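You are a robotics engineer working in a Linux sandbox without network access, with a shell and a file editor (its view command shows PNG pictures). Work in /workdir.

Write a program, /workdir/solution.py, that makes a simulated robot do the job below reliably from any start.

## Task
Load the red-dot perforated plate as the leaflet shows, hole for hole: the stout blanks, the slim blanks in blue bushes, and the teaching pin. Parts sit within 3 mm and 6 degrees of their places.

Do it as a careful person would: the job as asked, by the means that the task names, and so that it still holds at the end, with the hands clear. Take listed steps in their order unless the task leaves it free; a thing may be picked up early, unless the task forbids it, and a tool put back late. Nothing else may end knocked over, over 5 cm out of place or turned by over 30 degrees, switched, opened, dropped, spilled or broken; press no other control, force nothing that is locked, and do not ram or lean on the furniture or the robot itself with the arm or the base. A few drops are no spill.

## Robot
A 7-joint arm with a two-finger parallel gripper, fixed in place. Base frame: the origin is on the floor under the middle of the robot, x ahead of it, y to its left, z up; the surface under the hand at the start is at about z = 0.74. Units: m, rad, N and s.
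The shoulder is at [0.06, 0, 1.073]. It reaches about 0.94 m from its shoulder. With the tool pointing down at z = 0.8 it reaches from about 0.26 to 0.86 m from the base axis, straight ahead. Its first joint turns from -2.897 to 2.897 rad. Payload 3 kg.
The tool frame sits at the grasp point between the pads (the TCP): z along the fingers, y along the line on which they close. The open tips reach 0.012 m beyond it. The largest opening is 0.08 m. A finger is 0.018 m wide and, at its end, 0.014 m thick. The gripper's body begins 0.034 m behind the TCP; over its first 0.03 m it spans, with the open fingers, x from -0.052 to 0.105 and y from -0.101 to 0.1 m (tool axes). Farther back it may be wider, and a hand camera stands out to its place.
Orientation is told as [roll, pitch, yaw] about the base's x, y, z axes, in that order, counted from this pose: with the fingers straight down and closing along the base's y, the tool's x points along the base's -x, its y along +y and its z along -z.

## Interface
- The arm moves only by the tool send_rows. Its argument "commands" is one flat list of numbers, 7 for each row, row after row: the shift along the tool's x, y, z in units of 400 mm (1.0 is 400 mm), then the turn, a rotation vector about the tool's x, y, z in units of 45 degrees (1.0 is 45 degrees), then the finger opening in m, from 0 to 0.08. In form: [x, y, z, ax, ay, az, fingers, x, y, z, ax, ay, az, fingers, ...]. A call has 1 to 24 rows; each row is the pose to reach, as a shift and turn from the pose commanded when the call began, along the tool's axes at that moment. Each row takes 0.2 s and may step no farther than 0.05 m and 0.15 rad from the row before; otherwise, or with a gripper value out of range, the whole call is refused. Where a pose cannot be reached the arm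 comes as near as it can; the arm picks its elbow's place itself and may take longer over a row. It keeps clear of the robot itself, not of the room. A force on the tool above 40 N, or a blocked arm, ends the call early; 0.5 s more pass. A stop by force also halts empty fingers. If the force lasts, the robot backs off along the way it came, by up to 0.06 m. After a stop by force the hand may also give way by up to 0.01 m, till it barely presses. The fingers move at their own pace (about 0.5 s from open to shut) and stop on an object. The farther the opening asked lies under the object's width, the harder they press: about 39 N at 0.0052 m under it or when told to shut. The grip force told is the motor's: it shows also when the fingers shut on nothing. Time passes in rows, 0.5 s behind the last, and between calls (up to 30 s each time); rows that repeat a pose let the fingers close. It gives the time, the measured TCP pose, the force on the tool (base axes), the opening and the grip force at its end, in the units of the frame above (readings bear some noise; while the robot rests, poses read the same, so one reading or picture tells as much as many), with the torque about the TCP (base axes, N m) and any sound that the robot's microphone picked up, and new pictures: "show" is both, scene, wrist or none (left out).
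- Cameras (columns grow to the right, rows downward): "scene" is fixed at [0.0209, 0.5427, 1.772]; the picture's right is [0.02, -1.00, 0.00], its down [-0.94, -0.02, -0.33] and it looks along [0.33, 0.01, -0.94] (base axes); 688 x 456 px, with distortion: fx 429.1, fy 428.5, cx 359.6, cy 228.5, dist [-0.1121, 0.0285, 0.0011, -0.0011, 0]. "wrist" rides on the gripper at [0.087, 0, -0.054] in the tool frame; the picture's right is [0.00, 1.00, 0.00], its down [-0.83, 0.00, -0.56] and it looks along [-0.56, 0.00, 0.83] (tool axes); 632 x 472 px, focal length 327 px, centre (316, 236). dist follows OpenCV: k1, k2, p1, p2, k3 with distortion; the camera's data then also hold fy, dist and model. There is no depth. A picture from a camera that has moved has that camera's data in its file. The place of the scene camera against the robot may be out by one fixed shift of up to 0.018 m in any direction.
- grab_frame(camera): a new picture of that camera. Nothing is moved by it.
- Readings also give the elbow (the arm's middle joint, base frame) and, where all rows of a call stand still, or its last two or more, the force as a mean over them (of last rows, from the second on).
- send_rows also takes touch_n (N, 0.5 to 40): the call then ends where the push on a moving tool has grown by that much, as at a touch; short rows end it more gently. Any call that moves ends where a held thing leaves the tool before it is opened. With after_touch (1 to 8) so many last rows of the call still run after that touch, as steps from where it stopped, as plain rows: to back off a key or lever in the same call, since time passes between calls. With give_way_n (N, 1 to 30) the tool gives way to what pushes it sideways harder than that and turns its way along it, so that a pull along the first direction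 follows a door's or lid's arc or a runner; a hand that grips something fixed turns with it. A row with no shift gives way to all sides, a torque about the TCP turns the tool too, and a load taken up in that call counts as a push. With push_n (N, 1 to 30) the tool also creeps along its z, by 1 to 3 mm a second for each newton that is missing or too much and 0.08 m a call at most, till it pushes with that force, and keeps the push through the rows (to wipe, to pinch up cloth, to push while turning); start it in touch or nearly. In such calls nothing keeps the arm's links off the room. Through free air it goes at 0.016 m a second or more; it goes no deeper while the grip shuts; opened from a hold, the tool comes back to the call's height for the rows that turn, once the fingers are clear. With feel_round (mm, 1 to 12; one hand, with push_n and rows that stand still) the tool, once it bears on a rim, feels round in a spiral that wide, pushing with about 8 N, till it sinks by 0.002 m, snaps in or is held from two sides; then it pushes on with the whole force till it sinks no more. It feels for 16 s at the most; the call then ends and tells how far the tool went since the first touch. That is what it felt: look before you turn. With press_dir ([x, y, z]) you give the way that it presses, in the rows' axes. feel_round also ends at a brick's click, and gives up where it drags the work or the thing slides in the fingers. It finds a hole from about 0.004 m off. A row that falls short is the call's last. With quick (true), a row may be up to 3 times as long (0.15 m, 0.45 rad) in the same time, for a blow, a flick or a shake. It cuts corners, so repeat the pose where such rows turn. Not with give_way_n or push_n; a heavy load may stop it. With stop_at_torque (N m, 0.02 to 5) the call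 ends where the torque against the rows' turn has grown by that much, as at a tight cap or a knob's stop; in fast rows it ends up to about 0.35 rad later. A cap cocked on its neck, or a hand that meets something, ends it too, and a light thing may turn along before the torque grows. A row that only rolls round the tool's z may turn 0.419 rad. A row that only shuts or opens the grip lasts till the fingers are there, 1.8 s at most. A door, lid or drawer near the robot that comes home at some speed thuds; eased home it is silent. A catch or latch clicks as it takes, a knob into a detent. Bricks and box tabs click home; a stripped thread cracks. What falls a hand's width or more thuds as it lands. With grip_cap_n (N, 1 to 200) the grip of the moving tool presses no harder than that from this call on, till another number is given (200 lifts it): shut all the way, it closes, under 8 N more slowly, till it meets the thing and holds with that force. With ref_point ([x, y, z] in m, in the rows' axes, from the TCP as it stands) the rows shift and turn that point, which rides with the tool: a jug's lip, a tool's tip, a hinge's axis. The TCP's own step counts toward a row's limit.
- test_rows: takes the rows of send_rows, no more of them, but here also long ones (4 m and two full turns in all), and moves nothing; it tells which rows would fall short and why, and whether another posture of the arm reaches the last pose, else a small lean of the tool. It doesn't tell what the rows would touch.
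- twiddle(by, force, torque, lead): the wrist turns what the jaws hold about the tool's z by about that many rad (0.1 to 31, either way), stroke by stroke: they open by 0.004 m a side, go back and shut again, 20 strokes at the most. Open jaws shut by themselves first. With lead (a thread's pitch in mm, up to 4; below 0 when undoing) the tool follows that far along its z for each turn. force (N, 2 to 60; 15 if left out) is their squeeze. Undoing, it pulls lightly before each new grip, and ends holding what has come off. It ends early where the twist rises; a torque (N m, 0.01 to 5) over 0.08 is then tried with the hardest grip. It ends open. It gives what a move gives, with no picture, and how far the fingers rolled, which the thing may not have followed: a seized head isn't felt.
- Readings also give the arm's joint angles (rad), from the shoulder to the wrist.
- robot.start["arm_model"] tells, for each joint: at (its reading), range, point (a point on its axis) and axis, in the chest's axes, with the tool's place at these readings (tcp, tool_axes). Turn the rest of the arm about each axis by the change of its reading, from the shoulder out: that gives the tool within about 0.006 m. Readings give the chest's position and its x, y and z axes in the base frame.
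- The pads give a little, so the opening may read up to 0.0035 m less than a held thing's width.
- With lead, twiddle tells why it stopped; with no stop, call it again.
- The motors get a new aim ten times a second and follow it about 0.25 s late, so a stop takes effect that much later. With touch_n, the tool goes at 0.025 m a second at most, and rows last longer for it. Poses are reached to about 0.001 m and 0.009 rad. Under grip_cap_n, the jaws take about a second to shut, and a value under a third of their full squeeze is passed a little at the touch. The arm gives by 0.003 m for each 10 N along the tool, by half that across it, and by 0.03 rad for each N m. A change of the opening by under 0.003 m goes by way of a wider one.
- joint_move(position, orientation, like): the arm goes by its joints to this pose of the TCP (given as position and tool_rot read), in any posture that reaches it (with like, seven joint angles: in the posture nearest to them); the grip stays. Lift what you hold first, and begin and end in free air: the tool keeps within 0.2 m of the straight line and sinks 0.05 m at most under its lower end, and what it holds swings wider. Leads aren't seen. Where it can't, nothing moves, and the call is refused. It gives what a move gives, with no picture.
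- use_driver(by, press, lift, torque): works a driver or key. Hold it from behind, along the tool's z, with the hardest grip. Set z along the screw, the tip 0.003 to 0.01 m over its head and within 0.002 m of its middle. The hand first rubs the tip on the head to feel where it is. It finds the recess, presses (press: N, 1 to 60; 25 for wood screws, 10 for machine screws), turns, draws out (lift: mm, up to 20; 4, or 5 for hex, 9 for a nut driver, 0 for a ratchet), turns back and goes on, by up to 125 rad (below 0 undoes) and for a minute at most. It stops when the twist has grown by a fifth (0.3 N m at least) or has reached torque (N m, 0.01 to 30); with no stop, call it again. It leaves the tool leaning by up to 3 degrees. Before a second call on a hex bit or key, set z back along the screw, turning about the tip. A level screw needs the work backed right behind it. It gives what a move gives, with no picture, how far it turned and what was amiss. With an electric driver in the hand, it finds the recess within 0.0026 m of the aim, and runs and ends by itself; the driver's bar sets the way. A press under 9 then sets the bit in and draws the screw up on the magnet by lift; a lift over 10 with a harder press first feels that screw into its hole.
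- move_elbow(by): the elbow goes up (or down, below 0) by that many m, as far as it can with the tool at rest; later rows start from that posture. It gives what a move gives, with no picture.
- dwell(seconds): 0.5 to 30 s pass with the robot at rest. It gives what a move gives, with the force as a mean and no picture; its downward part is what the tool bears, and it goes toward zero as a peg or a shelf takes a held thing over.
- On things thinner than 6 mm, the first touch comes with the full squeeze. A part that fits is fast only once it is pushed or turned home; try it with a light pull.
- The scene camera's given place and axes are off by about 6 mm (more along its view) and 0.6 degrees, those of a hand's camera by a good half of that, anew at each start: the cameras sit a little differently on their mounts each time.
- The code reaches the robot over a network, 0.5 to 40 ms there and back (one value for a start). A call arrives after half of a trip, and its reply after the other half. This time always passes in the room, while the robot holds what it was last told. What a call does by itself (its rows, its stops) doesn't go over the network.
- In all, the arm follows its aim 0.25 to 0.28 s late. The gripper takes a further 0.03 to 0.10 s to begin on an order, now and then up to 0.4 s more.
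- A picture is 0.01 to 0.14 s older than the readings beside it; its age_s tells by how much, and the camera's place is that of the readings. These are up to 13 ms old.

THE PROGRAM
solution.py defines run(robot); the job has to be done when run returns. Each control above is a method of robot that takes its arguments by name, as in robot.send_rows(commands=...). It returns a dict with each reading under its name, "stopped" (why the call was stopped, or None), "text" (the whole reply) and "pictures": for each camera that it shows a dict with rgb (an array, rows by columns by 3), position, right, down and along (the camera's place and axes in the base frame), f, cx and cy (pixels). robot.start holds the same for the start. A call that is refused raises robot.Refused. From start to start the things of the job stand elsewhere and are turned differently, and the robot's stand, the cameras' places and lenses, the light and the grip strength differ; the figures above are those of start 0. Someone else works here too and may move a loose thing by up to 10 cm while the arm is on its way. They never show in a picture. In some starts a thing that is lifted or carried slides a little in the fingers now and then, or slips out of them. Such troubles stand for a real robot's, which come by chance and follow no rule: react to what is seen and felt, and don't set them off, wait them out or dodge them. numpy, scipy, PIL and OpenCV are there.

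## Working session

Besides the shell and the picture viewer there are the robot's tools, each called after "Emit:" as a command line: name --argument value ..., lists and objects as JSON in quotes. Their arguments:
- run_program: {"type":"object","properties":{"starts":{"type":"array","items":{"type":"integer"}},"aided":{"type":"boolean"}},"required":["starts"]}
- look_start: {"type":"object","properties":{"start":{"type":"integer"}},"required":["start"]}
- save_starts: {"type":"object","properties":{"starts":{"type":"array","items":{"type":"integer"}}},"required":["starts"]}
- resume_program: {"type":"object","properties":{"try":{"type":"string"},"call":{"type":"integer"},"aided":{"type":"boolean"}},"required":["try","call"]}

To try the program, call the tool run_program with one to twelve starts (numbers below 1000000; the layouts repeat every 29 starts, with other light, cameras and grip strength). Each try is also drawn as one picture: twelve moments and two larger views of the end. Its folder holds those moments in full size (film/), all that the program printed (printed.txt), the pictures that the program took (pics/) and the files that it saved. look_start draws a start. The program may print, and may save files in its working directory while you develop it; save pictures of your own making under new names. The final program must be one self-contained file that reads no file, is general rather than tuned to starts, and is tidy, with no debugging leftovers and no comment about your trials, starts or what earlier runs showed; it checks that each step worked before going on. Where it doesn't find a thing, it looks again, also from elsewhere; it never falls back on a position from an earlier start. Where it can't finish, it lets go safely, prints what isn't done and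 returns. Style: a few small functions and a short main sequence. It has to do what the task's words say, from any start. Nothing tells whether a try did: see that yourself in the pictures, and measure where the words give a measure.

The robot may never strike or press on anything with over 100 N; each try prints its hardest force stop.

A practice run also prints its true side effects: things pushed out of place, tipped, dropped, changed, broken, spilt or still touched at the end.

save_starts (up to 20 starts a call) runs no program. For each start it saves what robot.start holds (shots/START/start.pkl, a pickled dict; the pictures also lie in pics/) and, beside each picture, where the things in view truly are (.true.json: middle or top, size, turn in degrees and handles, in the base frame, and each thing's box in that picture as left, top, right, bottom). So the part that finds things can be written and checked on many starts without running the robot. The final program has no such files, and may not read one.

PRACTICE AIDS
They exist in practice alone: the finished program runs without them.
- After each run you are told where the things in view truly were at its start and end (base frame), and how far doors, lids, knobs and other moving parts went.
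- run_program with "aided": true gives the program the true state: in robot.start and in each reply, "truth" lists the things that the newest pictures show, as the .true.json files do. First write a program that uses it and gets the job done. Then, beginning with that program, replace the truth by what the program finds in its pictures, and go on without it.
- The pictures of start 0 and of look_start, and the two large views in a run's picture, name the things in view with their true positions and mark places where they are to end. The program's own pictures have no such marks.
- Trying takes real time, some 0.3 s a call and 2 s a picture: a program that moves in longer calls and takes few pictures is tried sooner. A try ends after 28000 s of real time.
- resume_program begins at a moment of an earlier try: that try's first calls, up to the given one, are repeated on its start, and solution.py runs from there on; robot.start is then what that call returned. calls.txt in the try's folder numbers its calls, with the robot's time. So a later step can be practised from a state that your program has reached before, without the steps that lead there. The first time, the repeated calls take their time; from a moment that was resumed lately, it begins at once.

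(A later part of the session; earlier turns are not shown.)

```bash
cd /workdir; ls; wc -l main.py; sed -n 1,420p main.py
```

```text
__pycache__
base.py
data.py
dev.py
ex.py
lay.py
main.py
mont.py
off.py
pics
runs
see.py
shots
solution.py
start0
t1.py
t10.py
t11.py
t12.py
t13.py
t14.py
t15.py
t2.py
t3.py
t4.py
t5.py
t6.py
t7.py
t8.py
t9.py
tmp
847 main.py
"""Loads the red-dot perforated plate as the leaflet shows.

The hand's camera is calibrated on the plate's holes. Everything else is found by fitting known outlines to its
pictures. A pose of the tool is (x, y, z, yaw, pitch); the fingers always close along a level line.
"""
from dataclasses import dataclass, field, replace

import cv2
import numpy as np
from scipy.optimize import least_squares
from scipy.spatial.transform import Rotation


class Mishap(Exception):
    """A step did not go as planned."""


# ---------------------------------------------------------------- geometry

UP = np.array([0.0, 0.0, 1.0])
TOOL_DOWN = np.diag([-1.0, 1.0, -1.0])
SHOULDER = np.array([0.06, 0.0, 1.073])


def turned(yaw, pitch=0.0):
    return Rotation.from_euler('yz', np.stack(np.broadcast_arrays(pitch, yaw), -1)).as_matrix()


def unit(v):
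    return v / (np.linalg.norm(v, axis=-1, keepdims=True) + 1e-12)


def wrap(angle):
    return (angle + np.pi) % (2 * np.pi) - np.pi


def azimuth(p):
    return np.arctan2(p[..., 1] - SHOULDER[1], p[..., 0] - SHOULDER[0])


def polar(az, radius, z):
    return np.array([SHOULDER[0] + radius * np.cos(az), SHOULDER[1] + radius * np.sin(az), z])


def circle(n):
    a = np.arange(n) * 2 * np.pi / n
    return np.c_[np.cos(a), np.sin(a), np.zeros(n)]


def box(x, y, z, step=np.inf):
    """Points on the faces of a box (in mm), the corners alone unless a step is given."""
    lines = [np.linspace(a, b, int(abs(b - a) / step) + 2) for a, b in (x, y, z)]
    points = np.stack(np.meshgrid(*lines), -1).reshape(-1, 3)
    return points[((points == points.min(0)) | (points == points.max(0))).any(1)] / 1000


def lathe(*rings):
    """Points of a turned piece, from rings given as (height, radius) in mm."""
    return np.concatenate([circle(32) * r + h * UP for h, r in rings]) / 1000


# ---------------------------------------------------------------- the things of the job

# Each thing is a list of convex pieces. A part stands on its foot, the end that goes into the hole. The plate is
# counted from the middle of its rims, the leaflet and its "from above" panel from the red dot on that panel.
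SHAPES = {
    'stout': [lathe((0, 5.4), (1.3, 6.72), (98.8, 6.72), (100, 5.6))],
    'bush': [lathe((0, 5.1), (1.8, 6.8), (21.5, 6.8)), lathe((21.5, 10.33), (32.7, 10.33), (33.2, 9.85))],
    'slim': [lathe((0, 3), (0.9, 3.82), (79.1, 3.82), (80, 3))],
    'pin': [lathe((0, 5.2), (1.5, 6.65), (27, 6.65)), lathe((27, 7.5), (30, 10.1), (67.7, 10.1), (69.6, 8.2))],
    'narrow holder': [box((-90, 90), (-35, 35), (30, 30))],
    'wide holder': [box((-90, 90), (-45, 45), (30, 30))],
    'plate': [box((-120, 120), (-95, 95), (-39.3, -27.3)), box((-95, 95), (-75, 75), (-27.3, 0.7))],
    'panel': [box((-5.5, 125.5), (-5.3, 98.2), (0, 0))],
    'leaflet': [box((-277, 146), (w, w + 6), (-300 * (w > 270), 0)) for w in range(-24, 282, 6)]}


@dataclass(frozen=True)
class Part:
    length: float
    width: float  # where it is gripped
    grip: float  # height of that place above the foot
    sink: float  # depth of the foot under the plate's rims when it is home
    mouth: float = 0.0  # height over the rims of the opening that takes it
    lean: float = np.pi / 2  # from upright, when it lies


PARTS = {'stout': Part(0.100, 0.014, 0.076, 0.0243),  # in the order of the leaflet's steps
         'bush': Part(0.033, 0.021, 0.0275, 0.0208, lean=1.42),
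         'slim': Part(0.080, 0.008, 0.061, 0.0243, mouth=0.0122),
         'pin': Part(0.082, 0.021, 0.056, 0.0243)}
HOLES = np.array([[(c - 3) * 0.023, (r - 2.5) * 0.0234, 0.0] for r in range(6) for c in range(7)])
HOLE_RADIUS = 0.0075
RED_DOT = np.array([-0.087, -0.0673, 0.0])
RIM = 0.0393  # over the bench
PANEL_SCALE, PANEL_DOT, PANEL_SLOPE = 0.69, 0.022, 1.05


@dataclass(eq=False)
class Body:
    kind: str
    at: np.ndarray
    axes: np.ndarray
    floor: float = 0.0  # what is lower than this is hidden
    score: float = 0.0  # share of its outline that the pictures show

    def place(self, points):
        return self.at + points @ self.axes.T

    def along(self, height):
        return self.at + self.axes[:, 2] * height

    def moved(self, step):
        return replace(self, at=self.at + step[:3], axes=Rotation.from_rotvec(step[3:]).as_matrix() @ self.axes)

    @property
    def middle(self):
        return self.along(PARTS[self.kind].length / 2) if self.kind in PARTS else self.at


@dataclass
class Scene:
    plate: Body
    leaflet: Body
    holders: list = field(default_factory=list)
    seated: list = field(default_factory=list)
    loose: list = field(default_factory=list)
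    empty: list = field(default_factory=list)  # parts as they are still to stand in the plate
    spot: np.ndarray = None  # free place on the bench

    @property
    def bench(self):
        return self.plate.at[2] - RIM

    def relief(self, margin=0.0, without=None):
        """Gives a function that tells how high things stand within the margin of any points."""
        def cells(points):
            return (points[..., :2] * 1000 + [500.5, 1300.5]).astype(np.int32)

        heights = np.full((2600, 1900), self.bench, np.float32)
        things = [self.plate, self.leaflet] + self.holders + self.seated + self.loose
        pieces = [t.place(p) for t in things if t is not without for p in SHAPES[t.kind]]
        pieces += [t.place(lathe((70, 4), (82, 4))) for t in things if t is not without and t.kind == 'pin']
        for piece in sorted(pieces, key=lambda p: p[:, 2].max()):
            hull = cv2.convexHull(cells(piece))
            cv2.fillConvexPoly(heights, hull, piece[:, 2].max())
            cv2.polylines(heights, [hull], True, piece[:, 2].max(), max(1, int(2000 * margin)))
        return lambda points: heights.take(cells(points) @ np.int32([1, 1900]), mode='clip')


# ---------------------------------------------------------------- pictures

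CAMERA_AT = np.array([0.087, 0.0, -0.054])
CAMERA_ALONG = np.array([-0.563, 0.0, 0.8265])
INK = {'bush': (0, -1.5, 1.5), 'pin': (-0.3, -0.5, -0.2), 'panel': (-0.2, -0.2, -0.2),
       'narrow holder': (0.6, 0.2, 0.4), 'wide holder': (0.6, 0.2, 0.4)}


def fingers(opening, step=np.inf):
    h = opening * 500
    one = [box((-9, 9), (h, h + 15), (-8, 12), step), box((-10, 10), (h + 2, h + 21), (-21, -8), step),
           box((-11, 11), (h + 2, h + 27), (-36, -21), step)]
    return one + [piece * [1, -1, 1] for piece in one]


def sample(image, uv):
    flat = uv.reshape(-1, 2).astype(np.float32)
    grid = np.concatenate([flat, np.zeros((1024 - len(flat) % 1024, 2), np.float32)]).reshape(-1, 1024, 2)
    values = cv2.remap(image, grid, None, cv2.INTER_LINEAR).reshape((-1,) + image.shape[2:])
    return values[:len(flat)].reshape(uv.shape[:-1] + image.shape[2:])


class View:
    """A picture of the hand's camera. Colours are scaled so that the plate's grey is 100."""

    def __init__(self, picture, arm):
        self.raw = cv2.GaussianBlur(picture['rgb'].astype(np.float32), (0, 0), 0.7)
        self.f, self.centre = picture['f'], np.array([picture['cx'], picture['cy']])
        self.told_at = arm.tcp + arm.axes @ CAMERA_AT
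        self.told_axes = Rotation.from_matrix([picture[k] for k in ('right', 'down', 'along')]).as_matrix()
        self.remount(arm.mount)
        self.rgb = self.raw * arm.gain
        hidden = np.zeros(self.raw.shape[:2], np.uint8)
        for piece in fingers(arm.reading['opening']):
            cv2.fillConvexPoly(hidden, cv2.convexHull(self.project(arm.tcp + piece @ arm.axes.T).astype(np.int32)), 1)
        hidden[[0, -1]] = hidden[:, [0, -1]] = 1
        self.clear = 1 - cv2.dilate(hidden, np.ones((9, 9))).astype(np.float32)

    def remount(self, mount):
        self.at = self.told_at + mount[:3] @ self.told_axes
        self.axes = Rotation.from_rotvec(mount[3:]).as_matrix() @ self.told_axes

    def project(self, points):
        c = (points - self.at) @ self.axes.T
        return self.f * c[..., :2] / np.maximum(c[..., 2:], 0.005) + self.centre

    def sees(self, uv):
        return sample(self.clear, uv) > 0.99

    def on_level(self, uv, z):
        ray = np.append((uv - self.centre) / self.f, 1) @ self.axes
        return self.at + ray * (z - self.at[2]) / min(ray[2], -1e-3)

    def red_spots(self, z):
        r, g, b = cv2.split(self.rgb)
        _, _, stats, centres = cv2.connectedComponentsWithStats(np.uint8(r - np.maximum(g, b) > 0.25 * r + 6))
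        return [self.on_level(c, z) for c, s in zip(centres[1:], stats[1:]) if 8 <= s[4] <= 2500]


def tinted(kind, views, points):
    """For each point, the share of the views in which it has the colour of that kind of thing."""
    votes = looks = 0
    for view in views:
        uv = view.project(points)
        (r, g, b), seen = np.moveaxis(sample(view.rgb, uv), -1, 0), view.sees(uv)
        blue, dark, green = b > 1.3 * g + 2, g + b < 55, 2 * g > 1.1 * (r + b)
        grey = ~(blue | dark | green)
        tints = {'bush': blue, 'pin': dark, 'bench': green & ~dark, 'stout': grey, 'slim': grey}
        votes, looks = votes + (seen & tints.get(kind, grey & (g > 90))), looks + seen
    return votes / (looks + 0.2)


def nearest(views, body, count):
    """The views that show the body best."""
    return sorted(views, key=lambda v: np.linalg.norm(v.at - body.at) + ~v.sees(v.project(body.middle)))[:count]


def outline(view, body, spacing=2):
    """Points of the body's silhouette that the view can show, with their outward normals in the picture."""
    points, normals, rims = [], [], []
    for piece in SHAPES[body.kind]:
        corners = body.place(piece)
        flat = view.project(corners).astype(np.float32)
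        a = cv2.convexHull(flat, returnPoints=False).ravel()
        b = np.roll(a, -1)
        length = np.linalg.norm(flat[b] - flat[a], axis=1) + 1e-9
        out = (flat[b] - flat[a]) @ [[0, -1], [1, 0]] / length[:, None]
        stops = np.arange(0.5, min(length.sum(), 3000) - 0.1, spacing)
        along = np.interp(stops, np.r_[0, length.cumsum()], np.arange(len(a) + 1))
        k, t = along.astype(int), (along % 1)[:, None]
        points.append(corners[a[k]] * (1 - t) + corners[b[k]] * t)
        normals.append(out[k])
        rims.append((out, (out * flat[a]).sum(1)))
    points, normals = np.concatenate(points), np.concatenate(normals)
    uv = view.project(points)
    keep = view.sees(uv) & (points[:, 2] > body.floor)
    for out, limit in rims:
        keep &= ((uv + normals) @ out.T - limit).max(1) > 0
    return points[keep], normals[keep]


def contrast(kind, inside, outside):
    """How much a colour stands out from its neighbour in the way that this kind of thing does."""
    step = inside - outside
    return (step @ np.float32(INK[kind])).clip(0) if kind in INK else np.sqrt(step ** 2 @ np.float32([0.4] * 3))


def edges(view, body, reach):
    """For each point of the outline: px to the edge in the picture, its strength, and px per move of the body."""
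    points, normals = outline(view, body)
    offsets = np.arange(-reach - 1.5, reach + 1.6, 0.5)
    colour = sample(view.rgb, view.project(points)[:, None] + normals[:, None] * offsets[:, None])
    rise, offsets = contrast(body.kind, colour[:, :-2], colour[:, 2:]), offsets[1:-1]
    peak = (rise / (1 + (offsets / reach) ** 2))[:, 2:-2].argmax(1) + 2
    near = rise ** 3 * (abs(offsets - offsets[peak, None]) < 1.1) + 1e-9
    strength = rise[np.arange(len(peak)), peak] / (0.04 * colour.mean((1, 2)) + 1.5)
    c = (points - view.at) @ view.axes.T
    push = view.f / c[:, 2:] * np.c_[normals, -(normals * c[:, :2]).sum(1) / c[:, 2]] @ view.axes
    return near @ offsets / near.sum(1), 1 - 1 / (1 + strength ** 2), np.c_[push, np.cross(points - body.at, push)]


def fit(body, views, slack, reaches=(6, 4, 3, 3, 3)):
    """Moves the body onto its edges in the views. The columns of slack are its likely moves (shift and turn)."""
    x = np.zeros(slack.shape[1])
    for reach in reaches:
        miss, strength, moves = map(np.concatenate, zip(*[edges(v, body.moved(slack @ x), reach) for v in views]))
        moves, step = moves @ slack, 0 * x
        for scale in (reach, reach / 2, reach / 4, reach / 4):
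            weighted = moves.T * strength / (1 + ((miss - moves @ step) / scale) ** 2) ** 2
            step = np.linalg.solve(weighted @ moves + np.eye(len(x)), weighted @ miss - x)
        x += step
    agreement = strength / (1 + (miss - moves @ step) ** 4)
    return replace(body.moved(slack @ x), score=agreement.sum() / (len(miss) + 10))


def refit(body, views, reaches=(6, 4, 3, 3, 3)):
    """Fits a thing that rests on something."""
    tilt = 0.05 if body.kind in PARTS and abs(body.axes[2, 2]) < 0.9 else 0.001
    return fit(body, views, np.diag([0.002, 0.002, 0.0005 + 0.02 * tilt, tilt, tilt, 0.1]), reaches)


# ---------------------------------------------------------------- the plate and the leaflet

def find_plate(view, bench=0.74):
    """The plate as the best grid of dark holes beside a red spot."""
    web = np.array([[0, 0, 0], [1, 0, 0], [-1, 0, 0], [0, 1, 0], [0, -1, 0]]) * 0.0116
    turns = turned(np.radians(np.arange(360)))
    points = np.einsum('aij,hkj->ahki', turns, HOLES[:, None] + web - RED_DOT)
    best = Body('plate', UP, np.eye(3))
    for dot in view.red_spots(bench + RIM):
        uv = view.project(dot + points)
        light, seen = sample(view.rgb.mean(2), uv), view.sees(uv).all(2)
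        hole, between = light[..., 0], light[..., 1:].min(2)
        score = (seen * ((between > 1.3 * hole + 3) + (between - hole) / (between + hole + 5))).mean(1)
        if score.max() > best.score:
            axes = turns[score.argmax()]
            best = Body('plate', dot - axes @ RED_DOT, axes, score=score.max())
    return best


def hole_centres(view, holes, reach):
    """The px of the middles of those holes whose rims show whole, by their numbers."""
    spokes, radii = circle(32), HOLE_RADIUS + np.linspace(-reach, reach, 41)
    uv = view.project(holes[:, None, None] + spokes[:, None] * radii[:, None])
    light = sample(view.rgb.mean(2), uv)
    rise = np.diff(np.minimum(light, np.median(light[..., -1], axis=1)[:, None, None]), axis=2).clip(0)
    radii = (radii[1:] + radii[:-1]) / 2
    weight = rise ** 2 * (abs(radii - radii[rise.argmax(2)][..., None]) <= 0.0007) + 1e-9
    rims = (weight * radii).sum(2) / weight.sum(2)
    basis, found = np.c_[spokes[:, :2], np.ones(32)], {}
    for h in np.flatnonzero(view.sees(uv).all((1, 2))):
        miss = np.zeros(32)
        for _ in range(6):
            w = 1 / np.hypot(1, miss / 0.0002)
            x = np.linalg.lstsq(basis * w[:, None], rims[h] * w, rcond=None)[0]
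            miss = basis @ x - rims[h]
        if np.mean(abs(miss) < 0.0006) > 0.75 and abs(x[2] - HOLE_RADIUS) < 0.0009:
            found[h] = view.project(holes[h] + [x[0], x[1], 0])
    return found


def calibrate(arm, views):
    """Finds the plate's place, how the camera sits on its mount and its white balance; gives the plate."""
    guesses = [(v, p) for v in views if (p := find_plate(v)).score > 0.7]
    if len(guesses) < 4:
        raise Mishap('the plate does not show well')
    plate = max((p for _, p in guesses), key=lambda p: p.score)
    x = np.r_[arm.mount, plate.at, np.arctan2(plate.axes[1, 0], plate.axes[0, 0])]

    def misses(x):
        holes, out = x[6:9] + HOLES @ turned(x[9]).T, [x[:3] / 0.01, x[3:6] / 0.02]
        for view, found in seen:
            view.remount(x[:6])
            out += [(view.project(holes[list(found)]) - list(found.values())).ravel()] if found else []
        return np.concatenate(out)

    for reach in (0.004, 0.0025, 0.002):
        seen = [(v, hole_centres(v, p.place(HOLES), reach)) for v, p in guesses]
        x = least_squares(misses, x, loss='soft_l1', f_scale=0.3, x_scale=0.001).x
        plate = Body('plate', x[6:9], turned(x[9]))
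        guesses = [(v, plate) for v, _ in guesses]
    webs = [(v, v.project(plate.place(HOLES + [0.0115, 0.0117, 0]))) for v, _ in guesses]
    arm.mount, arm.gain = x[:6], 100 / np.median(np.concatenate([sample(v.raw, uv)[v.sees(uv)] for v, uv in webs]), 0)
    for view in views:
        view.remount(arm.mount)
        view.rgb = view.raw * arm.gain
    return plate


def find_panel(views, plate):
    """The leaflet's picture of the plate from above, as the best dark oblong with a red spot in its corner."""
    slack, slope = np.diag([0.005, 0.005, 0.001, 0.005, 0.005, 0.1]), Rotation.from_euler('x', PANEL_SLOPE).as_matrix()
    guesses = [fit(Body('panel', dot, turned(azimuth(plate.at) - np.pi / 2 + yaw) @ slope), [view], slack, (10, 4))
               for view in views for dot in view.red_spots(plate.at[2] - RIM + PANEL_DOT)
               if 0.1 < np.linalg.norm(dot - plate.at) < 0.4 for yaw in np.linspace(-0.6, 0.6, 7)]
    panels = [fit(g, views, slack) for g in sorted(guesses, key=lambda g: -g.score)[:8]]
    if not panels or max(p.score for p in panels) < 0.5:
        raise Mishap('the leaflet does not show well')
    return max(panels, key=lambda p: p.score)


def read_plan(views, panel, plate):
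    """The parts as they are to stand in the plate, in the order of loading."""
    radii = np.array([0.002, 0.0065, 0.0125])[:, None, None]
    rings = panel.place(PANEL_SCALE * ((HOLES - RED_DOT)[:, None, None] + circle(12) * radii))
    looks = [[] for _ in HOLES]
    for view in views:
        uv = view.project(rings)
        core, ring, web = np.median(sample(view.rgb, uv), axis=2).swapaxes(0, 1)
        for h in np.flatnonzero(view.sees(uv).all((1, 2))):
            looks[h].append([core[h, 1] / web[h, 1], ring[h, 1] / web[h, 1], ring[h, 2] / ring[h, 0]])
    if not all(looks):
        raise Mishap('part of the plan is hidden')
    tones = np.array([np.median(seen, axis=0) for seen in looks])
    core, ring, blue = (tones / np.median(tones, axis=0)).T
    marks = {'stout': (blue < 1.3) & (core > 1.22), 'bush': blue > 1.3, 'slim': blue > 1.3,
             'pin': (blue < 1.3) & (ring < 0.86)}
    if not all(m.any() for m in marks.values()):
        raise Mishap('the plan cannot be read')
    return [Body(kind, hole - part.sink * UP, np.eye(3), plate.at[2] + part.mouth)
            for kind, part in PARTS.items() for hole in plate.place(HOLES[marks[kind]])]


# ---------------------------------------------------------------- loose things

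def postures(kind, lying):
    """Ways in which a thing may rest: its axes, and its place from the point of the surface under its middle."""
    if kind not in PARTS:
        return [(axes, 0 * UP) for axes in turned(np.arange(0, np.pi, 0.08))]
    part = PARTS[kind]
    ways = [(np.eye(3), 0 * UP), (np.eye(3), -part.sink * UP)]
    if kind == 'bush':
        ways.append((turned(0, np.pi), part.length * UP))
    if lying:
        for axes in turned(np.arange(0, 2 * np.pi if kind in INK else np.pi, 0.008 / part.length), part.lean):
            ways.append((axes, UP * part.width / 2 - axes[:, 2] * [part.length / 2, part.length / 2, part.grip]))
    return ways


def search(kind, views, cells, bench, lying=False):
    """Tries the thing's outline in each posture on the cells where its colour shows; gives the best for each tile."""
    if kind in PARTS:
        probes = np.outer([0.6, 0.8, 0.45] if kind in INK else [0.6, 0.9, 0.4], UP) * PARTS[kind].length
    else:
        probes = SHAPES[kind][0][::2] * [0.9, 0.75, 1]
    guesses, cells = [], cells[tinted(kind, views, cells + (0.006 if kind in PARTS else 0.03) * UP) > 0.4]
    for axes, offset in postures(kind, lying):
        fits = cells[cells[:, 2] + offset[2] > bench - 0.001]
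        for probe in probes:
            fits = fits[tinted(kind, views, fits + offset + axes @ probe) > 0.55]
```

```bash
cd /workdir; sed -n 420,900p main.py; cat dev.py; cat off.py
```

```text
            fits = fits[tinted(kind, views, fits + offset + axes @ probe) > 0.55]
        tiles = np.floor(fits / [0.04, 0.04, 0.005]) @ [1, 1e3, 1e6]
        for group in (fits[tiles == tile] for tile in np.unique(tiles)):
            body = Body(kind, group.mean(0) + offset, axes, group[0, 2] - 0.002)
            total, count = np.zeros(len(group)), 5
            for view in nearest(views, body, 4):
                points, normals = outline(view, body, 6 if kind in PARTS else 15)
                uv, gap = view.project(points + (group - group.mean(0))[:, None]), normals * (2 if kind in PARTS else 4)
                rise = contrast(kind, sample(view.rgb, uv - gap), sample(view.rgb, uv + gap))
                total, count = total + (rise / (rise + 15)).sum(1), count + len(points)
            guesses.append(replace(body, at=group[total.argmax()] + offset, score=total.max() / count))
    return guesses


def confirm(guesses, views, known, apart, rounds=12):
    """Fits the best guesses and gives those that the pictures bear out, none too near to another or a known thing."""
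    def meet(a, b):
        return np.hypot(*(a.middle - b.middle)[:2]) < apart

    fitted, guesses = [], sorted(guesses, key=lambda g: -g.score)[:400]
    guesses = [g for g in guesses if not any(meet(g, thing) for thing in known)]
    while guesses and len(fitted) < rounds:
        rivals = [g for g in guesses if meet(g, guesses[0])]
        fitted.append(max((refit(g, nearest(views, g, 6)) for g in rivals[:5]), key=lambda b: b.score))
        guesses = [g for g in guesses if g not in rivals]
    fitted.sort(key=lambda b: -b.score)
    return [b for i, b in enumerate(fitted) if b.score > 0.3 and not any(meet(b, o) for o in fitted[:i])]


def bench_cells(views, scene):
    """A grid of points 2 mm apart round the plate, which of them show bare bench, and which lie within its edges."""
    steps = np.arange(-0.62, 0.62, 0.002)
    grid = scene.plate.place(np.stack(np.meshgrid(steps, steps[120:-140], [-RIM]), -1)[:, :, 0])
    bare = cv2.morphologyEx(np.uint8(tinted('bench', views, grid) > 0.4), cv2.MORPH_OPEN, np.ones((9, 9)))
    within = cv2.fillConvexPoly(0 * bare, cv2.convexHull(cv2.findNonZero(bare)), 1)
    return grid, bare > 0, within > 0


def find_things(views, scene, seats):
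    """Fills the scene with the holders, the parts that are home, the loose parts and a free spot."""
    grid, bare, within = bench_cells(views, scene)
    cells = grid[::2, ::2][within[::2, ::2] & (scene.relief(0.02)(grid[::2, ::2]) < scene.bench + 0.001)]
    guesses = [g for kind in ('narrow holder', 'wide holder') for g in search(kind, views, cells, scene.bench)]
    scene.holders = confirm(guesses, views, [], 0.06, 5)
    radius = np.linalg.norm((grid - SHOULDER)[..., :2], axis=-1)
    cells = grid[within & (radius < 0.93) & (scene.relief(0.012)(grid) < scene.bench + 0.041)]
    cells[:, 2] = scene.relief()(cells)
    for seat in seats:
        (scene.seated if is_home(seat, views) else scene.empty).append(seat)
    for kind in PARTS:
        wanted, parts = sum(seat.kind == kind for seat in scene.empty), []
        for lying in (True,) if kind == 'bush' else (False, True):
            if len(parts) < wanted:
                parts = confirm(search(kind, views, cells, scene.bench, lying), views, scene.seated + scene.loose, 0.016)
        scene.loose += parts
    room = cv2.distanceTransform(np.uint8(bare & (scene.relief(0.01)(grid) < scene.bench + 0.001)), cv2.DIST_L2, 5)
    merit = 0.002 * room.clip(0, 65) - 0.2 * abs(radius - 0.5) - 0.1 * np.linalg.norm(grid - scene.plate.at, axis=-1)
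    scene.spot = grid.reshape(-1, 3)[merit.argmax()]


def is_home(seat, views):
    part = fit(seat, nearest(views, seat, 6), np.diag([0.0005, 0.0005, 0.002, 0.02, 0.02, 0]))
    return part.score > 0.45 and np.linalg.norm(part.middle - seat.middle) < 0.003 and part.axes[2, 2] > np.cos(0.1)


# ---------------------------------------------------------------- planning

HAND = np.concatenate([box((-22, 22), (-102, 102), (-46, -34), 6), box((-33, 33), (-104, 104), (-105, -46), 8),
                       box((-53, 97), (-35, 35), (-70, -47), 7), box((-53, 118), (-30, 30), (-105, -68), 8)])
REACH = 0.716  # from the shoulder to the wrist
GAP = 0.008  # by which the fingers open wider than a part
MARGINS = {0.001: 20, 0.003: 2, 0.006: 0.7, 0.012: 0.3}  # and the cost of coming that near to anything


def tool_axes(poses):
    return turned(poses[..., 3], poses[..., 4]) @ TOOL_DOWN


def arm_line(poses):
    """Points along the middle of the arm from the hand to the forearm, and the span from shoulder to wrist."""
    z = tool_axes(poses)[..., 2]
    flange, knuckle = poses[:, :3] - 0.15 * z, poses[:, :3] - 0.207 * z
    back = SHOULDER - knuckle
    wrist = knuckle + 0.088 * unit(back - z * (back * z).sum(1, keepdims=True))
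    forearm = [wrist + d * unit(SHOULDER + 0.1 * UP - wrist) for d in (0, 0.05, 0.1, 0.15, 0.2)]
    return np.stack([flange, knuckle] + forearm, 1), np.linalg.norm(wrist - SHOULDER, axis=1)


def carried(poses, points):
    return poses[:, None, :3].astype(np.float32) + np.float32(points) @ np.float32(tool_axes(poses)).swapaxes(1, 2)


def grasp_pose(part, yaw, pitch):
    """The tool's pose that has the part between the pads, with the finger tips clear of what the part rests on."""
    pose = np.stack(np.broadcast_arrays(0, 0, 0, yaw, pitch), -1).astype(float)
    pose[..., :3] = part.along(PARTS[part.kind].grip) - 0.005 * tool_axes(pose)[..., 2]
    pose[..., 2] = np.maximum(pose[..., 2], part.floor + 0.0035 + 0.012 * np.cos(pitch) + 0.009 * abs(np.sin(pitch)))
    return pose


def grasps(part, reliefs, tried):
    """For each angle between tool and part, in steps of 5 degrees: the cheapest pose that holds it, and the cost."""
    axis, az = part.axes[:, 2], azimuth(part.at)
    yaws = np.arange(-1.65, 3.25, 0.1) if abs(axis[2]) > 0.98 else np.arctan2(axis[1], axis[0]) - az + np.pi * np.arange(-2, 4)
    yaws = az + yaws[(yaws > -1.7) & (yaws < 3.3)]
    lean = np.arctan2(axis[0] * np.cos(yaws) + axis[1] * np.sin(yaws), axis[2])
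    pitches = wrap(lean[:, None] + np.radians(np.arange(0, 360, 5)))
    k, angle = np.nonzero(abs(pitches) < 1.0)
    poses = grasp_pose(part, yaws[k], pitches[k, angle])
    line, span = arm_line(poses)
    outward = (tool_axes(poses)[..., 2] * [np.cos(az), np.sin(az), 0]).sum(1)
    keep = (span < REACH) & (outward < 0.45 + 0.6 * span)
    poses, line, span, angle = poses[keep], line[keep], span[keep], angle[keep]
    cost = 2 * poses[:, 4] ** 2 + 0.5 * abs(poses[:, 4]) + 0.05 * (poses[:, 3] - az - 0.6) ** 2 + 30 * (span - 0.68).clip(0)
    tips = carried(poses, np.concatenate(fingers(PARTS[part.kind].width + GAP, 3.5)))
    hand = carried(poses, HAND)
    for margin, price in MARGINS.items():
        hits = (tips[..., 2] < reliefs[margin](tips)).sum(1) + (hand[..., 2] - margin < reliefs[margin](hand)).sum(1)
        cost += price * hits ** 0.15
    cost += 200 * (reliefs[0.05](line) + 0.06 - line[..., 2]).max(1, initial=0)
    for pose in tried:
        cost += 4 * np.exp(-(((poses - pose) / [0.02, 0.02, 0.02, 0.4, 0.3]) ** 2).sum(1))
    best = {}
    for i in np.argsort(-cost):
        best[angle[i]] = cost[i], poses[i]
    return best


def cheapest(picks, places):
    pairs = [(picks[a][0] + places[a][0], picks[a][1], places[a][1]) for a in picks if a in places]
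    return min(pairs, key=lambda p: p[0], default=(np.inf, None, None))


def rests(kind, scene):
    """Ways to set a part down on the free spot: as it is let go, and as it then rests."""
    def resting(axes):
        body = Body(kind, scene.spot, axes, scene.bench - 0.002)
        lowest = min(body.place(piece)[:, 2].min() for piece in SHAPES[kind])
        return body.moved(np.r_[(scene.spot - body.middle)[:2], scene.bench - lowest, 0, 0, 0])

    leans = [PARTS[kind].lean] + [1.85] * (kind == 'bush')
    return [(resting(np.eye(3)),) * 2] + [(resting(turned(yaw, lean)), resting(turned(yaw, leans[0])))
                                          for yaw in np.arange(12) * np.pi / 6 for lean in leans]


def plan(scene, seat, tried):
    """The part to take next, the tool's poses at both ends, and where it goes: its seat, or a rest on the way."""
    options = []
    for part in [p for p in scene.loose if p.kind == seat.kind]:
        reliefs = {margin: scene.relief(margin, without=part) for margin in (*MARGINS, 0.05)}
        homes = grasps(replace(seat, floor=seat.floor - 0.001), reliefs, tried)
        flipped = replace(part, at=part.along(PARTS[part.kind].length), axes=part.axes * [1, -1, -1])
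        for way in [part] + [flipped] * (part.kind not in INK and abs(part.axes[2, 2]) < 0.7):
            picks, in_the_way = grasps(way, reliefs, tried), np.linalg.norm((part.middle - scene.plate.at)[:2]) < 0.11
            cost, pick, place = cheapest(picks, homes)
            options.append((cost - 30 * in_the_way, part, way, pick, place, seat))
            for goal, rest in rests(part.kind, scene) if cost > 7 else []:
                cost, pick, place = cheapest(picks, grasps(goal, reliefs, tried))
                cost += 2 + cheapest(grasps(rest, reliefs, tried), homes)[0]
                options.append((cost - 30 * in_the_way, part, way, pick, place, goal))
    best = min(options, key=lambda o: o[0], default=(np.inf,))
    if best[0] > 60:
        raise Mishap(f'no {seat.kind} is in sight and within reach')
    return best[1:]


# ---------------------------------------------------------------- the arm

class Arm:
    def __init__(self, robot):
        self.robot, self.reading = robot, robot.start
        self.opening, self.yaw = 0.08, robot.start['tool_rot'][2]
        self.mount, self.gain = np.zeros(6), np.ones(3, np.float32)
        self.held = None  # the part in the fingers, in the tool's frame

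    @property
    def tcp(self):
        return np.array(self.reading['position'])

    @property
    def axes(self):
        return Rotation.from_euler('xyz', self.reading['tool_rot']).as_matrix() @ TOOL_DOWN

    @property
    def pose(self):
        a = self.axes
        return np.r_[self.tcp, self.yaw + wrap(np.arctan2(-a[0, 1], a[1, 1]) - self.yaw), np.arctan2(a[2, 0], -a[2, 2])]

    @property
    def part(self):
        return Body(self.held.kind, self.tcp + self.axes @ self.held.at, self.axes @ self.held.axes)

    def hold(self, part):
        self.held = Body(part.kind, (part.at - self.tcp) @ self.axes, self.axes.T @ part.axes)

    def follow(self, poses, **options):
        """Goes through the poses and comes to rest; tells whether nothing stopped it."""
        for start in range(0, len(poses), 21):
            rows = poses[np.minimum(np.arange(start, min(start + 21, len(poses)) + 2), min(start + 21, len(poses)) - 1)]
            shifts = (rows[:, :3] - self.tcp) @ self.axes / 0.4
            turns = Rotation.from_matrix(self.axes.T @ tool_axes(rows)).as_rotvec() / (np.pi / 4)
            commands = np.c_[shifts, turns, np.full(len(rows), self.opening)]
            self.reading = self.robot.send_rows(commands=commands.ravel().tolist(), **options)
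            self.yaw = rows[-1, 3]
            if self.held and self.reading['opening'] < 0.5 * PARTS[self.held.kind].width:
                kind, self.held = self.held.kind, None
                raise Mishap(f'the {kind} is not in the fingers')
            if self.reading['stopped'] or np.linalg.norm(self.tcp - rows[-1, :3]) > 0.012:
                return False
        return True

    def move(self, goal, step=0.03, **options):
        return self.follow(line_of(self.pose, goal, step), **options)

    def shift(self, by, step=0.03, **options):
        return self.move(self.pose + np.r_[by, 0, 0], step, **options)

    def settle(self, goal, point=np.zeros(3)):
        """Brings the tool to the pose, exactly so at one point of its frame."""
        for _ in range(5):
            miss = goal[:3] + tool_axes(goal) @ point - self.tcp - self.axes @ point
            if np.linalg.norm(miss * [1, 1, 0.3]) < 0.0004 and abs(goal - self.pose)[3:].max() < 0.01:
                return
            self.move(goal, 0.008)

    def set_fingers(self, opening):
        self.opening = opening
        self.follow(np.tile(self.pose, (3, 1)))

    def look(self):
        return View(self.robot.grab_frame(camera='wrist')['pictures']['wrist'], self)


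def line_of(start, goal, step=0.03):
    """Poses along the straight way, drawn in toward the robot where they would be out of reach."""
    way = goal - start
    n = int(max(np.linalg.norm(way[:3]) / step, np.linalg.norm(way[3:]) / 0.11)) + 1
    poses = start + way * np.linspace(0, 1, n + 1)[1:, None]
    for _ in range(3):
        poses[:, :2] -= unit(poses[:, :2] - SHOULDER[:2]) * (arm_line(poses)[1][:, None] - REACH - 0.004).clip(0)
    return poses


def travel(arm, scene, goal):
    """Goes up and across to above the goal, no lower than it, with the hand and its load clear of everything."""
    start, across = arm.pose, line_of(arm.pose, goal, 0.01)
    load = [arm.held.place(piece[::4]) for piece in SHAPES[arm.held.kind]] if arm.held else []
    points = carried(across, np.concatenate([HAND[::3], *fingers(arm.reading['opening']), *load]))
    line = arm_line(across)[0]
    lift = np.maximum((scene.relief(0.015)(points) + 0.02 - points[..., 2]).max(1),
                      (scene.relief(0.05)(line) + 0.075 - line[..., 2]).max(1))
    z = max((across[:, 2] + lift).max(), start[2], goal[2])
    over_start, over_goal = np.r_[start[:2], z, start[3:]], np.r_[goal[:2], z, goal[3:]]
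    if not arm.follow(np.r_[line_of(start, over_start), [over_start], line_of(over_start, over_goal)]):
        raise Mishap('the way is blocked')


def raised(pose, by):
    return pose + np.r_[0, 0, by, 0, 0]


# ---------------------------------------------------------------- the job

def view_from(arm, pose):
    if not arm.move(pose, 0.04):
        raise Mishap('the way to a viewpoint is blocked')
    return arm.look()


def seek_plate(arm):
    start = azimuth(arm.tcp)
    for az in np.array([0, 0.6, -0.6, 1.2, -1.2]) + start / 2:
        plate = find_plate(view_from(arm, np.r_[polar(az, 0.47, 1.1), az, 0.1]))
        if plate.score > 0.7:
            return plate
    raise Mishap('the plate is not in sight')


def look_round(arm, turn):
    """Looks at the plate from close by and at the whole bench from above, and tells what stands where."""
    middle = seek_plate(arm).at
    az, views = azimuth(middle), []
    for yaw, pitch, aside in ((-1.4, 0.45, 0.05), (-0.7, -0.05, -0.05), (0.8, 0.0, 0.05), (1.6, 0.45, -0.05), (2.6, 0.2, 0)):
        pose = np.r_[middle, az + yaw, pitch]
        pose[:3] -= tool_axes(pose) @ (CAMERA_AT + 0.25 * CAMERA_ALONG + [0, aside, 0])
        views.append(view_from(arm, line_of(pose, pose)[0]))
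    for radius, pitch, sweep in ((0.5, 0.3, (0.6, 0.2, -0.2, -0.6)), (0.65, 0.2, (-0.6, -0.3, 0, 0.3, 0.6))):
        views += [view_from(arm, np.r_[polar(az + d, radius, 1.05), az + d + turn, pitch]) for d in sweep]
    plate = calibrate(arm, views)
    panel = find_panel(views, plate)
    scene = Scene(plate, replace(panel, kind='leaflet'))
    find_things(views, scene, read_plan(views, panel, plate))
    return scene


def check_in_place(things, view):
    for thing in things:
        if len(outline(view, thing)[0]) > 25 and refit(thing, [view]).score < 0.3:
            raise Mishap(f'a {thing.kind} is no longer where it was')


def pick(arm, scene, part, pose):
    """Takes the part, checking from above and from close by that it is still there."""
    arm.opening, views = PARTS[part.kind].width + GAP, []
    travel(arm, scene, raised(pose, 0.11))
    for height in (0.11, 0.04):
        arm.move(raised(pose, height), 0.02)
        views.append(arm.look())
        check_in_place([part], views[-1])
        part = refit(part, views)
        pose = grasp_pose(part, pose[3], pose[4])
    arm.settle(raised(pose, 0.04))
    if not arm.move(raised(pose, 0.004), 0.005, touch_n=5):
        raise Mishap(f'the hand met something on its way to the {part.kind}')
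    arm.settle(pose)
    arm.set_fingers(0.0)
    if abs(arm.reading['opening'] - PARTS[part.kind].width) > 0.003:
        raise Mishap(f'the fingers did not close on the {part.kind}')
    grip, y = PARTS[part.kind].grip, arm.axes[:, 1]
    axis = unit(part.axes[:, 2] - y * (y @ part.axes[:, 2]))
    foot = part.along(grip) - y * (y @ (part.along(grip) - arm.tcp)) - grip * axis
    arm.hold(Body(part.kind, foot, np.c_[np.cross(y, axis), y, axis]))
    if not arm.shift(0.035 * UP, 0.008):
        raise Mishap(f'the {part.kind} does not come free')


def see_held(arm, view):
    """Follows the part in the fingers, where it may have slid or swung."""
    part, (x, y, z) = arm.part, arm.axes.T
    swing = np.r_[np.cross(y, part.at - arm.tcp), y]
    slack = np.c_[np.r_[x, 0, 0, 0] * 0.001, np.r_[y, 0, 0, 0] * 0.0005, np.r_[z, 0, 0, 0] * 0.002, swing * 0.003]
    arm.hold(fit(part, [view], slack, (12, 8, 6, 4, 3, 3)))


def pose_for(arm, goal, yaw):
    """The tool's pose that brings the held part's foot to the goal's and gives it the goal's lean."""
    def lean(axis):
        return np.arctan2(axis[0], axis[2])

    pose = np.r_[goal.at, yaw, wrap(lean(goal.axes[:, 2] @ turned(yaw)) - lean(TOOL_DOWN @ arm.held.axes[:, 2]))]
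    pose[:3] -= tool_axes(pose) @ arm.held.at
    return pose


def see_seat(scene, seat, view):
    """The seat as this view shows it, by the holes round it."""
    holes = scene.plate.place(HOLES)
    found = hole_centres(view, holes, 0.003)
    nearest = sorted(found, key=lambda h: np.linalg.norm(holes[h] - seat.at))[:8]
    if len(nearest) < 3:
        return seat
    return replace(seat, at=seat.at + np.median([view.on_level(found[h], holes[h, 2]) - holes[h] for h in nearest], 0))


def insert(arm, scene, seat, yaw):
    """Lowers the held part into its hole; where it meets the rim, it is lifted and aimed anew."""
    depth = seat.floor - seat.at[2]
    travel(arm, scene, raised(pose_for(arm, seat, yaw), depth + 0.03))
    see_held(arm, arm.look())
    for aside in np.r_[np.zeros((2, 3)), circle(6) * 0.0015]:
        arm.move(raised(pose_for(arm, seat, yaw), depth + 0.006), 0.015)
        view = arm.look()
        see_held(arm, view)
        aim = pose_for(arm, see_seat(scene, seat, view), yaw) + np.r_[aside, 0, 0]
        arm.settle(raised(aim, depth + 0.003), arm.held.at)
        aim[2] = max(aim[2], seat.floor + 0.0018 + 0.012 * np.cos(aim[4]) + 0.009 * abs(np.sin(aim[4])))
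        arm.move(aim, 0.003, touch_n=10)
        if arm.part.at[2] < seat.floor - 0.012:
            return
        arm.shift((seat.floor + 0.004 - arm.part.at[2]) * UP, 0.008)
    raise Mishap(f'the {seat.kind} does not go into its hole')


def set_down(arm, scene, goal, yaw):
    travel(arm, scene, raised(pose_for(arm, goal, yaw), 0.03))
    see_held(arm, arm.look())
    arm.move(raised(pose_for(arm, goal, yaw), 0.015), 0.015)
    arm.move(raised(pose_for(arm, goal, yaw), -0.005), 0.002, touch_n=3)


def let_go(arm):
    width = arm.reading['opening']
    arm.held = None
    arm.set_fingers(min(width + GAP, 0.08))
    arm.shift(0.05 * UP, 0.012)


def load(arm, scene, seat, tried):
    """Brings one part to the seat and tells whether it is home; one that needs a new grip is set down instead."""
    part, way, pick_pose, place_pose, goal = plan(scene, seat, tried)
    tried.append(pick_pose)
    pick(arm, scene, way, pick_pose)
    scene.loose.remove(part)
    (insert if goal is seat else set_down)(arm, scene, goal, place_pose[3])
    let_go(arm)
    if goal is not seat:
        return False
    if not is_home(seat, [arm.look()]):
        raise Mishap(f'the {seat.kind} is not home')
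    scene.seated.append(seat)
    return True


def get_clear(arm, scene):
    """Sets down what is in the fingers and takes the open hand up."""
    if arm.held:
        rest = replace(arm.part, at=scene.spot)
        set_down(arm, scene, rest, arm.pose[3] + azimuth(scene.spot) - azimuth(arm.tcp))
    let_go(arm)
    arm.move(np.r_[arm.tcp[:2], max(arm.tcp[2], 1.03), arm.pose[3:]])
    arm.opening = 0.08


def run(robot):
    arm, scene, tried = Arm(robot), None, []
    for turn in (0, 0, 0.7, -0.7, 0, 1.2, -1.2, 0.4):
        try:
            scene = look_round(arm, turn)
            if not scene.empty:
                print('The plate is loaded.')
                return
            for seat in scene.empty:
                if not load(arm, scene, seat, tried):
                    break
        except Mishap as mishap:
            print(f'Looking again: {mishap}.')
        get_clear(arm, scene)
    print('Not done')
"""development harness: logs calls, traces functions, allows replay"""
import pickle,time,sys,copy,numpy as np,cv2
np.set_printoptions(precision=4,suppress=True,linewidth=200)
class Rec:
    def __init__(s,robot,log): s._r=robot; s.start=robot.start; s.Refused=robot.Refused; s.log=log; log.append(('start',{},pack(robot.start)))
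    def __getattr__(s,n):
        f=getattr(s._r,n)
        def g(**k):
            r=f(**k); s.log.append((n,k,pack(r)))
            if r.get('stopped'): say('   stop@%d'%(len(s.log)-1),r['stopped'][:90],r.get('force'))
            return r
        return g
def pack(r):
    r=dict(r); r['pictures']={k:dict(p,rgb=cv2.imencode('.png',p['rgb'])[1]) for k,p in r.get('pictures',{}).items() if k=='wrist'}; return r
def unpack(r):
    r=dict(r); r['pictures']={k:dict(p,rgb=cv2.imdecode(p['rgb'],1)) for k,p in r['pictures'].items()}; return r
class End(BaseException): pass
class Play:
    class Refused(Exception): pass
    def __init__(s,path): s.log=pickle.load(open(path,'rb')); s.start=unpack(s.log[0][2]); s.i=0
    def __getattr__(s,n):
        def g(**k):
            s.i+=1
            if s.i>=len(s.log) or s.log[s.i][0]!=n: raise End(s.i)
            r=s.log[s.i][2]
            if r.get('stopped'): say('   stop@%d'%s.i,r['stopped'][:90],r.get('force'))
            return unpack(r)
        return g
OUT=[None]; COUNT=[lambda:0]
def say(*a): print(*a,file=OUT[0] or sys.stdout,flush=True)
def B(b): return '%s(%.4f %.4f %.4f ax %.2f %.2f %.2f s%.2f)'%(b.kind,*b.at,*b.axes[:,2],b.score)
def trace(m):
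    def wrap(name,show):
        f=getattr(m,name,None)
        if f is None: return
        def g(*a,**k):
            t=time.process_time(); pre=copy.copy(a[0].held) if hasattr(a[0],'held') else None
            r=f(*a,**k); s=show(r,pre,*a)
            if s: say('[%d %.1fs]'%(COUNT[0](),time.process_time()-t),name,s)
            return r
        setattr(m,name,g)
    wrap('calibrate',lambda r,p,arm,v:'%s %s mount %s'%(B(r),np.degrees(np.arctan2(r.axes[1,0],r.axes[0,0])).round(2),arm.mount))
    wrap('find_panel',lambda r,p,*a:B(r))
    wrap('find_things',lambda r,p,v,s,seats,*a:'seats %d empty %d spot %s\n    '%(len(seats),len(s.empty),s.spot)+'\n    '.join(B(b) for b in s.holders+s.loose))
    wrap('plan',lambda r,p,s,seat,*a:'%s pick %s place %s %s'%(B(r[1]),r[2],r[3],'seat' if r[4] is seat else B(r[4])))
    H=lambda h:'%s %.1f'%((h.at*1000).round(2),np.degrees(np.arctan2(h.axes[0,2],-h.axes[2,2])))
    wrap('pick',lambda r,p,arm,*a:'held %s open %s grip %s'%(H(arm.held),arm.reading['opening'],arm.reading['gripper_force']))
    wrap('see_held',lambda r,p,arm,*a:'%s %s'%(H(arm.held),r))
    wrap('see_seat',lambda r,p,s,seat,v:str(((r.at-seat.at)*1000).round(2)))
    wrap('insert',lambda r,p,arm,s,seat,*a:'foot-seat %s force %s'%(((arm.part.at-seat.at)*1000).round(2),arm.reading['force']))
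    f0=m.fit; last=[None]
    def fit(*a,**k): last[0]=f0(*a,**k); return last[0]
    m.fit=fit
    wrap('is_home',lambda r,p,seat,v:'%s %s s%.2f %s'%(seat.kind,r,last[0].score,((last[0].middle-seat.middle)*1000).round(1)) if r or last[0].score>0.3 or len(v)<3 else '')
    i0=m.Mishap.__init__
    def init(s,*a): say('[%d] MISHAP'%COUNT[0](),*a); Exception.__init__(s,*a)
    m.Mishap.__init__=init
def run(m,robot):
    log=[]; OUT[0]=open('trace.txt','w'); COUNT[0]=lambda:len(log)-1; trace(m)
    try: m.run(Rec(robot,log))
    finally: pickle.dump(log,open('log.pkl','wb')); OUT[0].close()
def replay(m,path):
    p=Play(path); COUNT[0]=lambda:p.i; trace(m)
    try: m.run(p)
    except End as e: say('replay ends',e)
if __name__=='__main__':
    import main; replay(main,sys.argv[1]+'/log.pkl')
"""replays look_round offline on a recorded run and compares with the truth in the log"""
import sys,pickle,numpy as np,cv2,main as m,dev
K={'stout':'stout','slim':'slim','reducing':'bush','teaching':'pin','wide':'wide holder','narrow':'narrow holder'}
def first_round(path,quiet=False):
    p=dev.Play(path+'/log.pkl'); arm=m.Arm(p); keep={}
    c=m.calibrate
    def cal(arm,views): keep['views']=views; return c(arm,views)
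    m.calibrate=cal
    try: scene=m.look_round(arm,0)
    except m.Mishap as e: scene=None; print(e)
    finally: m.calibrate=c
    T={}
    for _,_,r in p.log[:p.i+1]:
        for t in r.get('truth') or []: T[t['name'],tuple(t['centre'])]=t
    return arm,scene,keep['views'],list(T.values())
def draw(view,bodies,colour=(0,0,255),zoom=1):
    im=cv2.resize((view.rgb[...,::-1]*1.3).clip(0,255).astype(np.uint8),None,fx=zoom,fy=zoom,interpolation=cv2.INTER_CUBIC)
    for b in bodies:
        for p in view.project(m.outline(view,b)[0]): cv2.circle(im,tuple(((p+.5)*zoom-.5).round().astype(int).tolist()),0 if zoom<3 else 1,colour,-1)
    return im[::-1,::-1].copy()
if __name__=='__main__':
    dev.trace(m)
    for path in sys.argv[1:]:
        print(path); arm,s,V,T=first_round(path)
        pickle.dump((s,V,T),open('tmp/'+path.rstrip('/').split('/')[-1]+'.pkl','wb'))
        if s is None: continue
        o=[]
        for t in T:
            k=K.get(t['name'].split()[0]); c=[b for b in s.holders+s.loose if b.kind==k]
            if k: o.append(k[:2]+' '+(str(min(((b.middle-t['centre'])[:2]*1000 for b in c),key=np.linalg.norm).round(1)) if c else 'MISSING'))
        print('; '.join(o)); print([(e.kind[:2],int(np.linalg.norm(s.plate.place(m.HOLES)[:,:2]-e.at[:2],axis=1).argmin())) for e in s.empty])
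```

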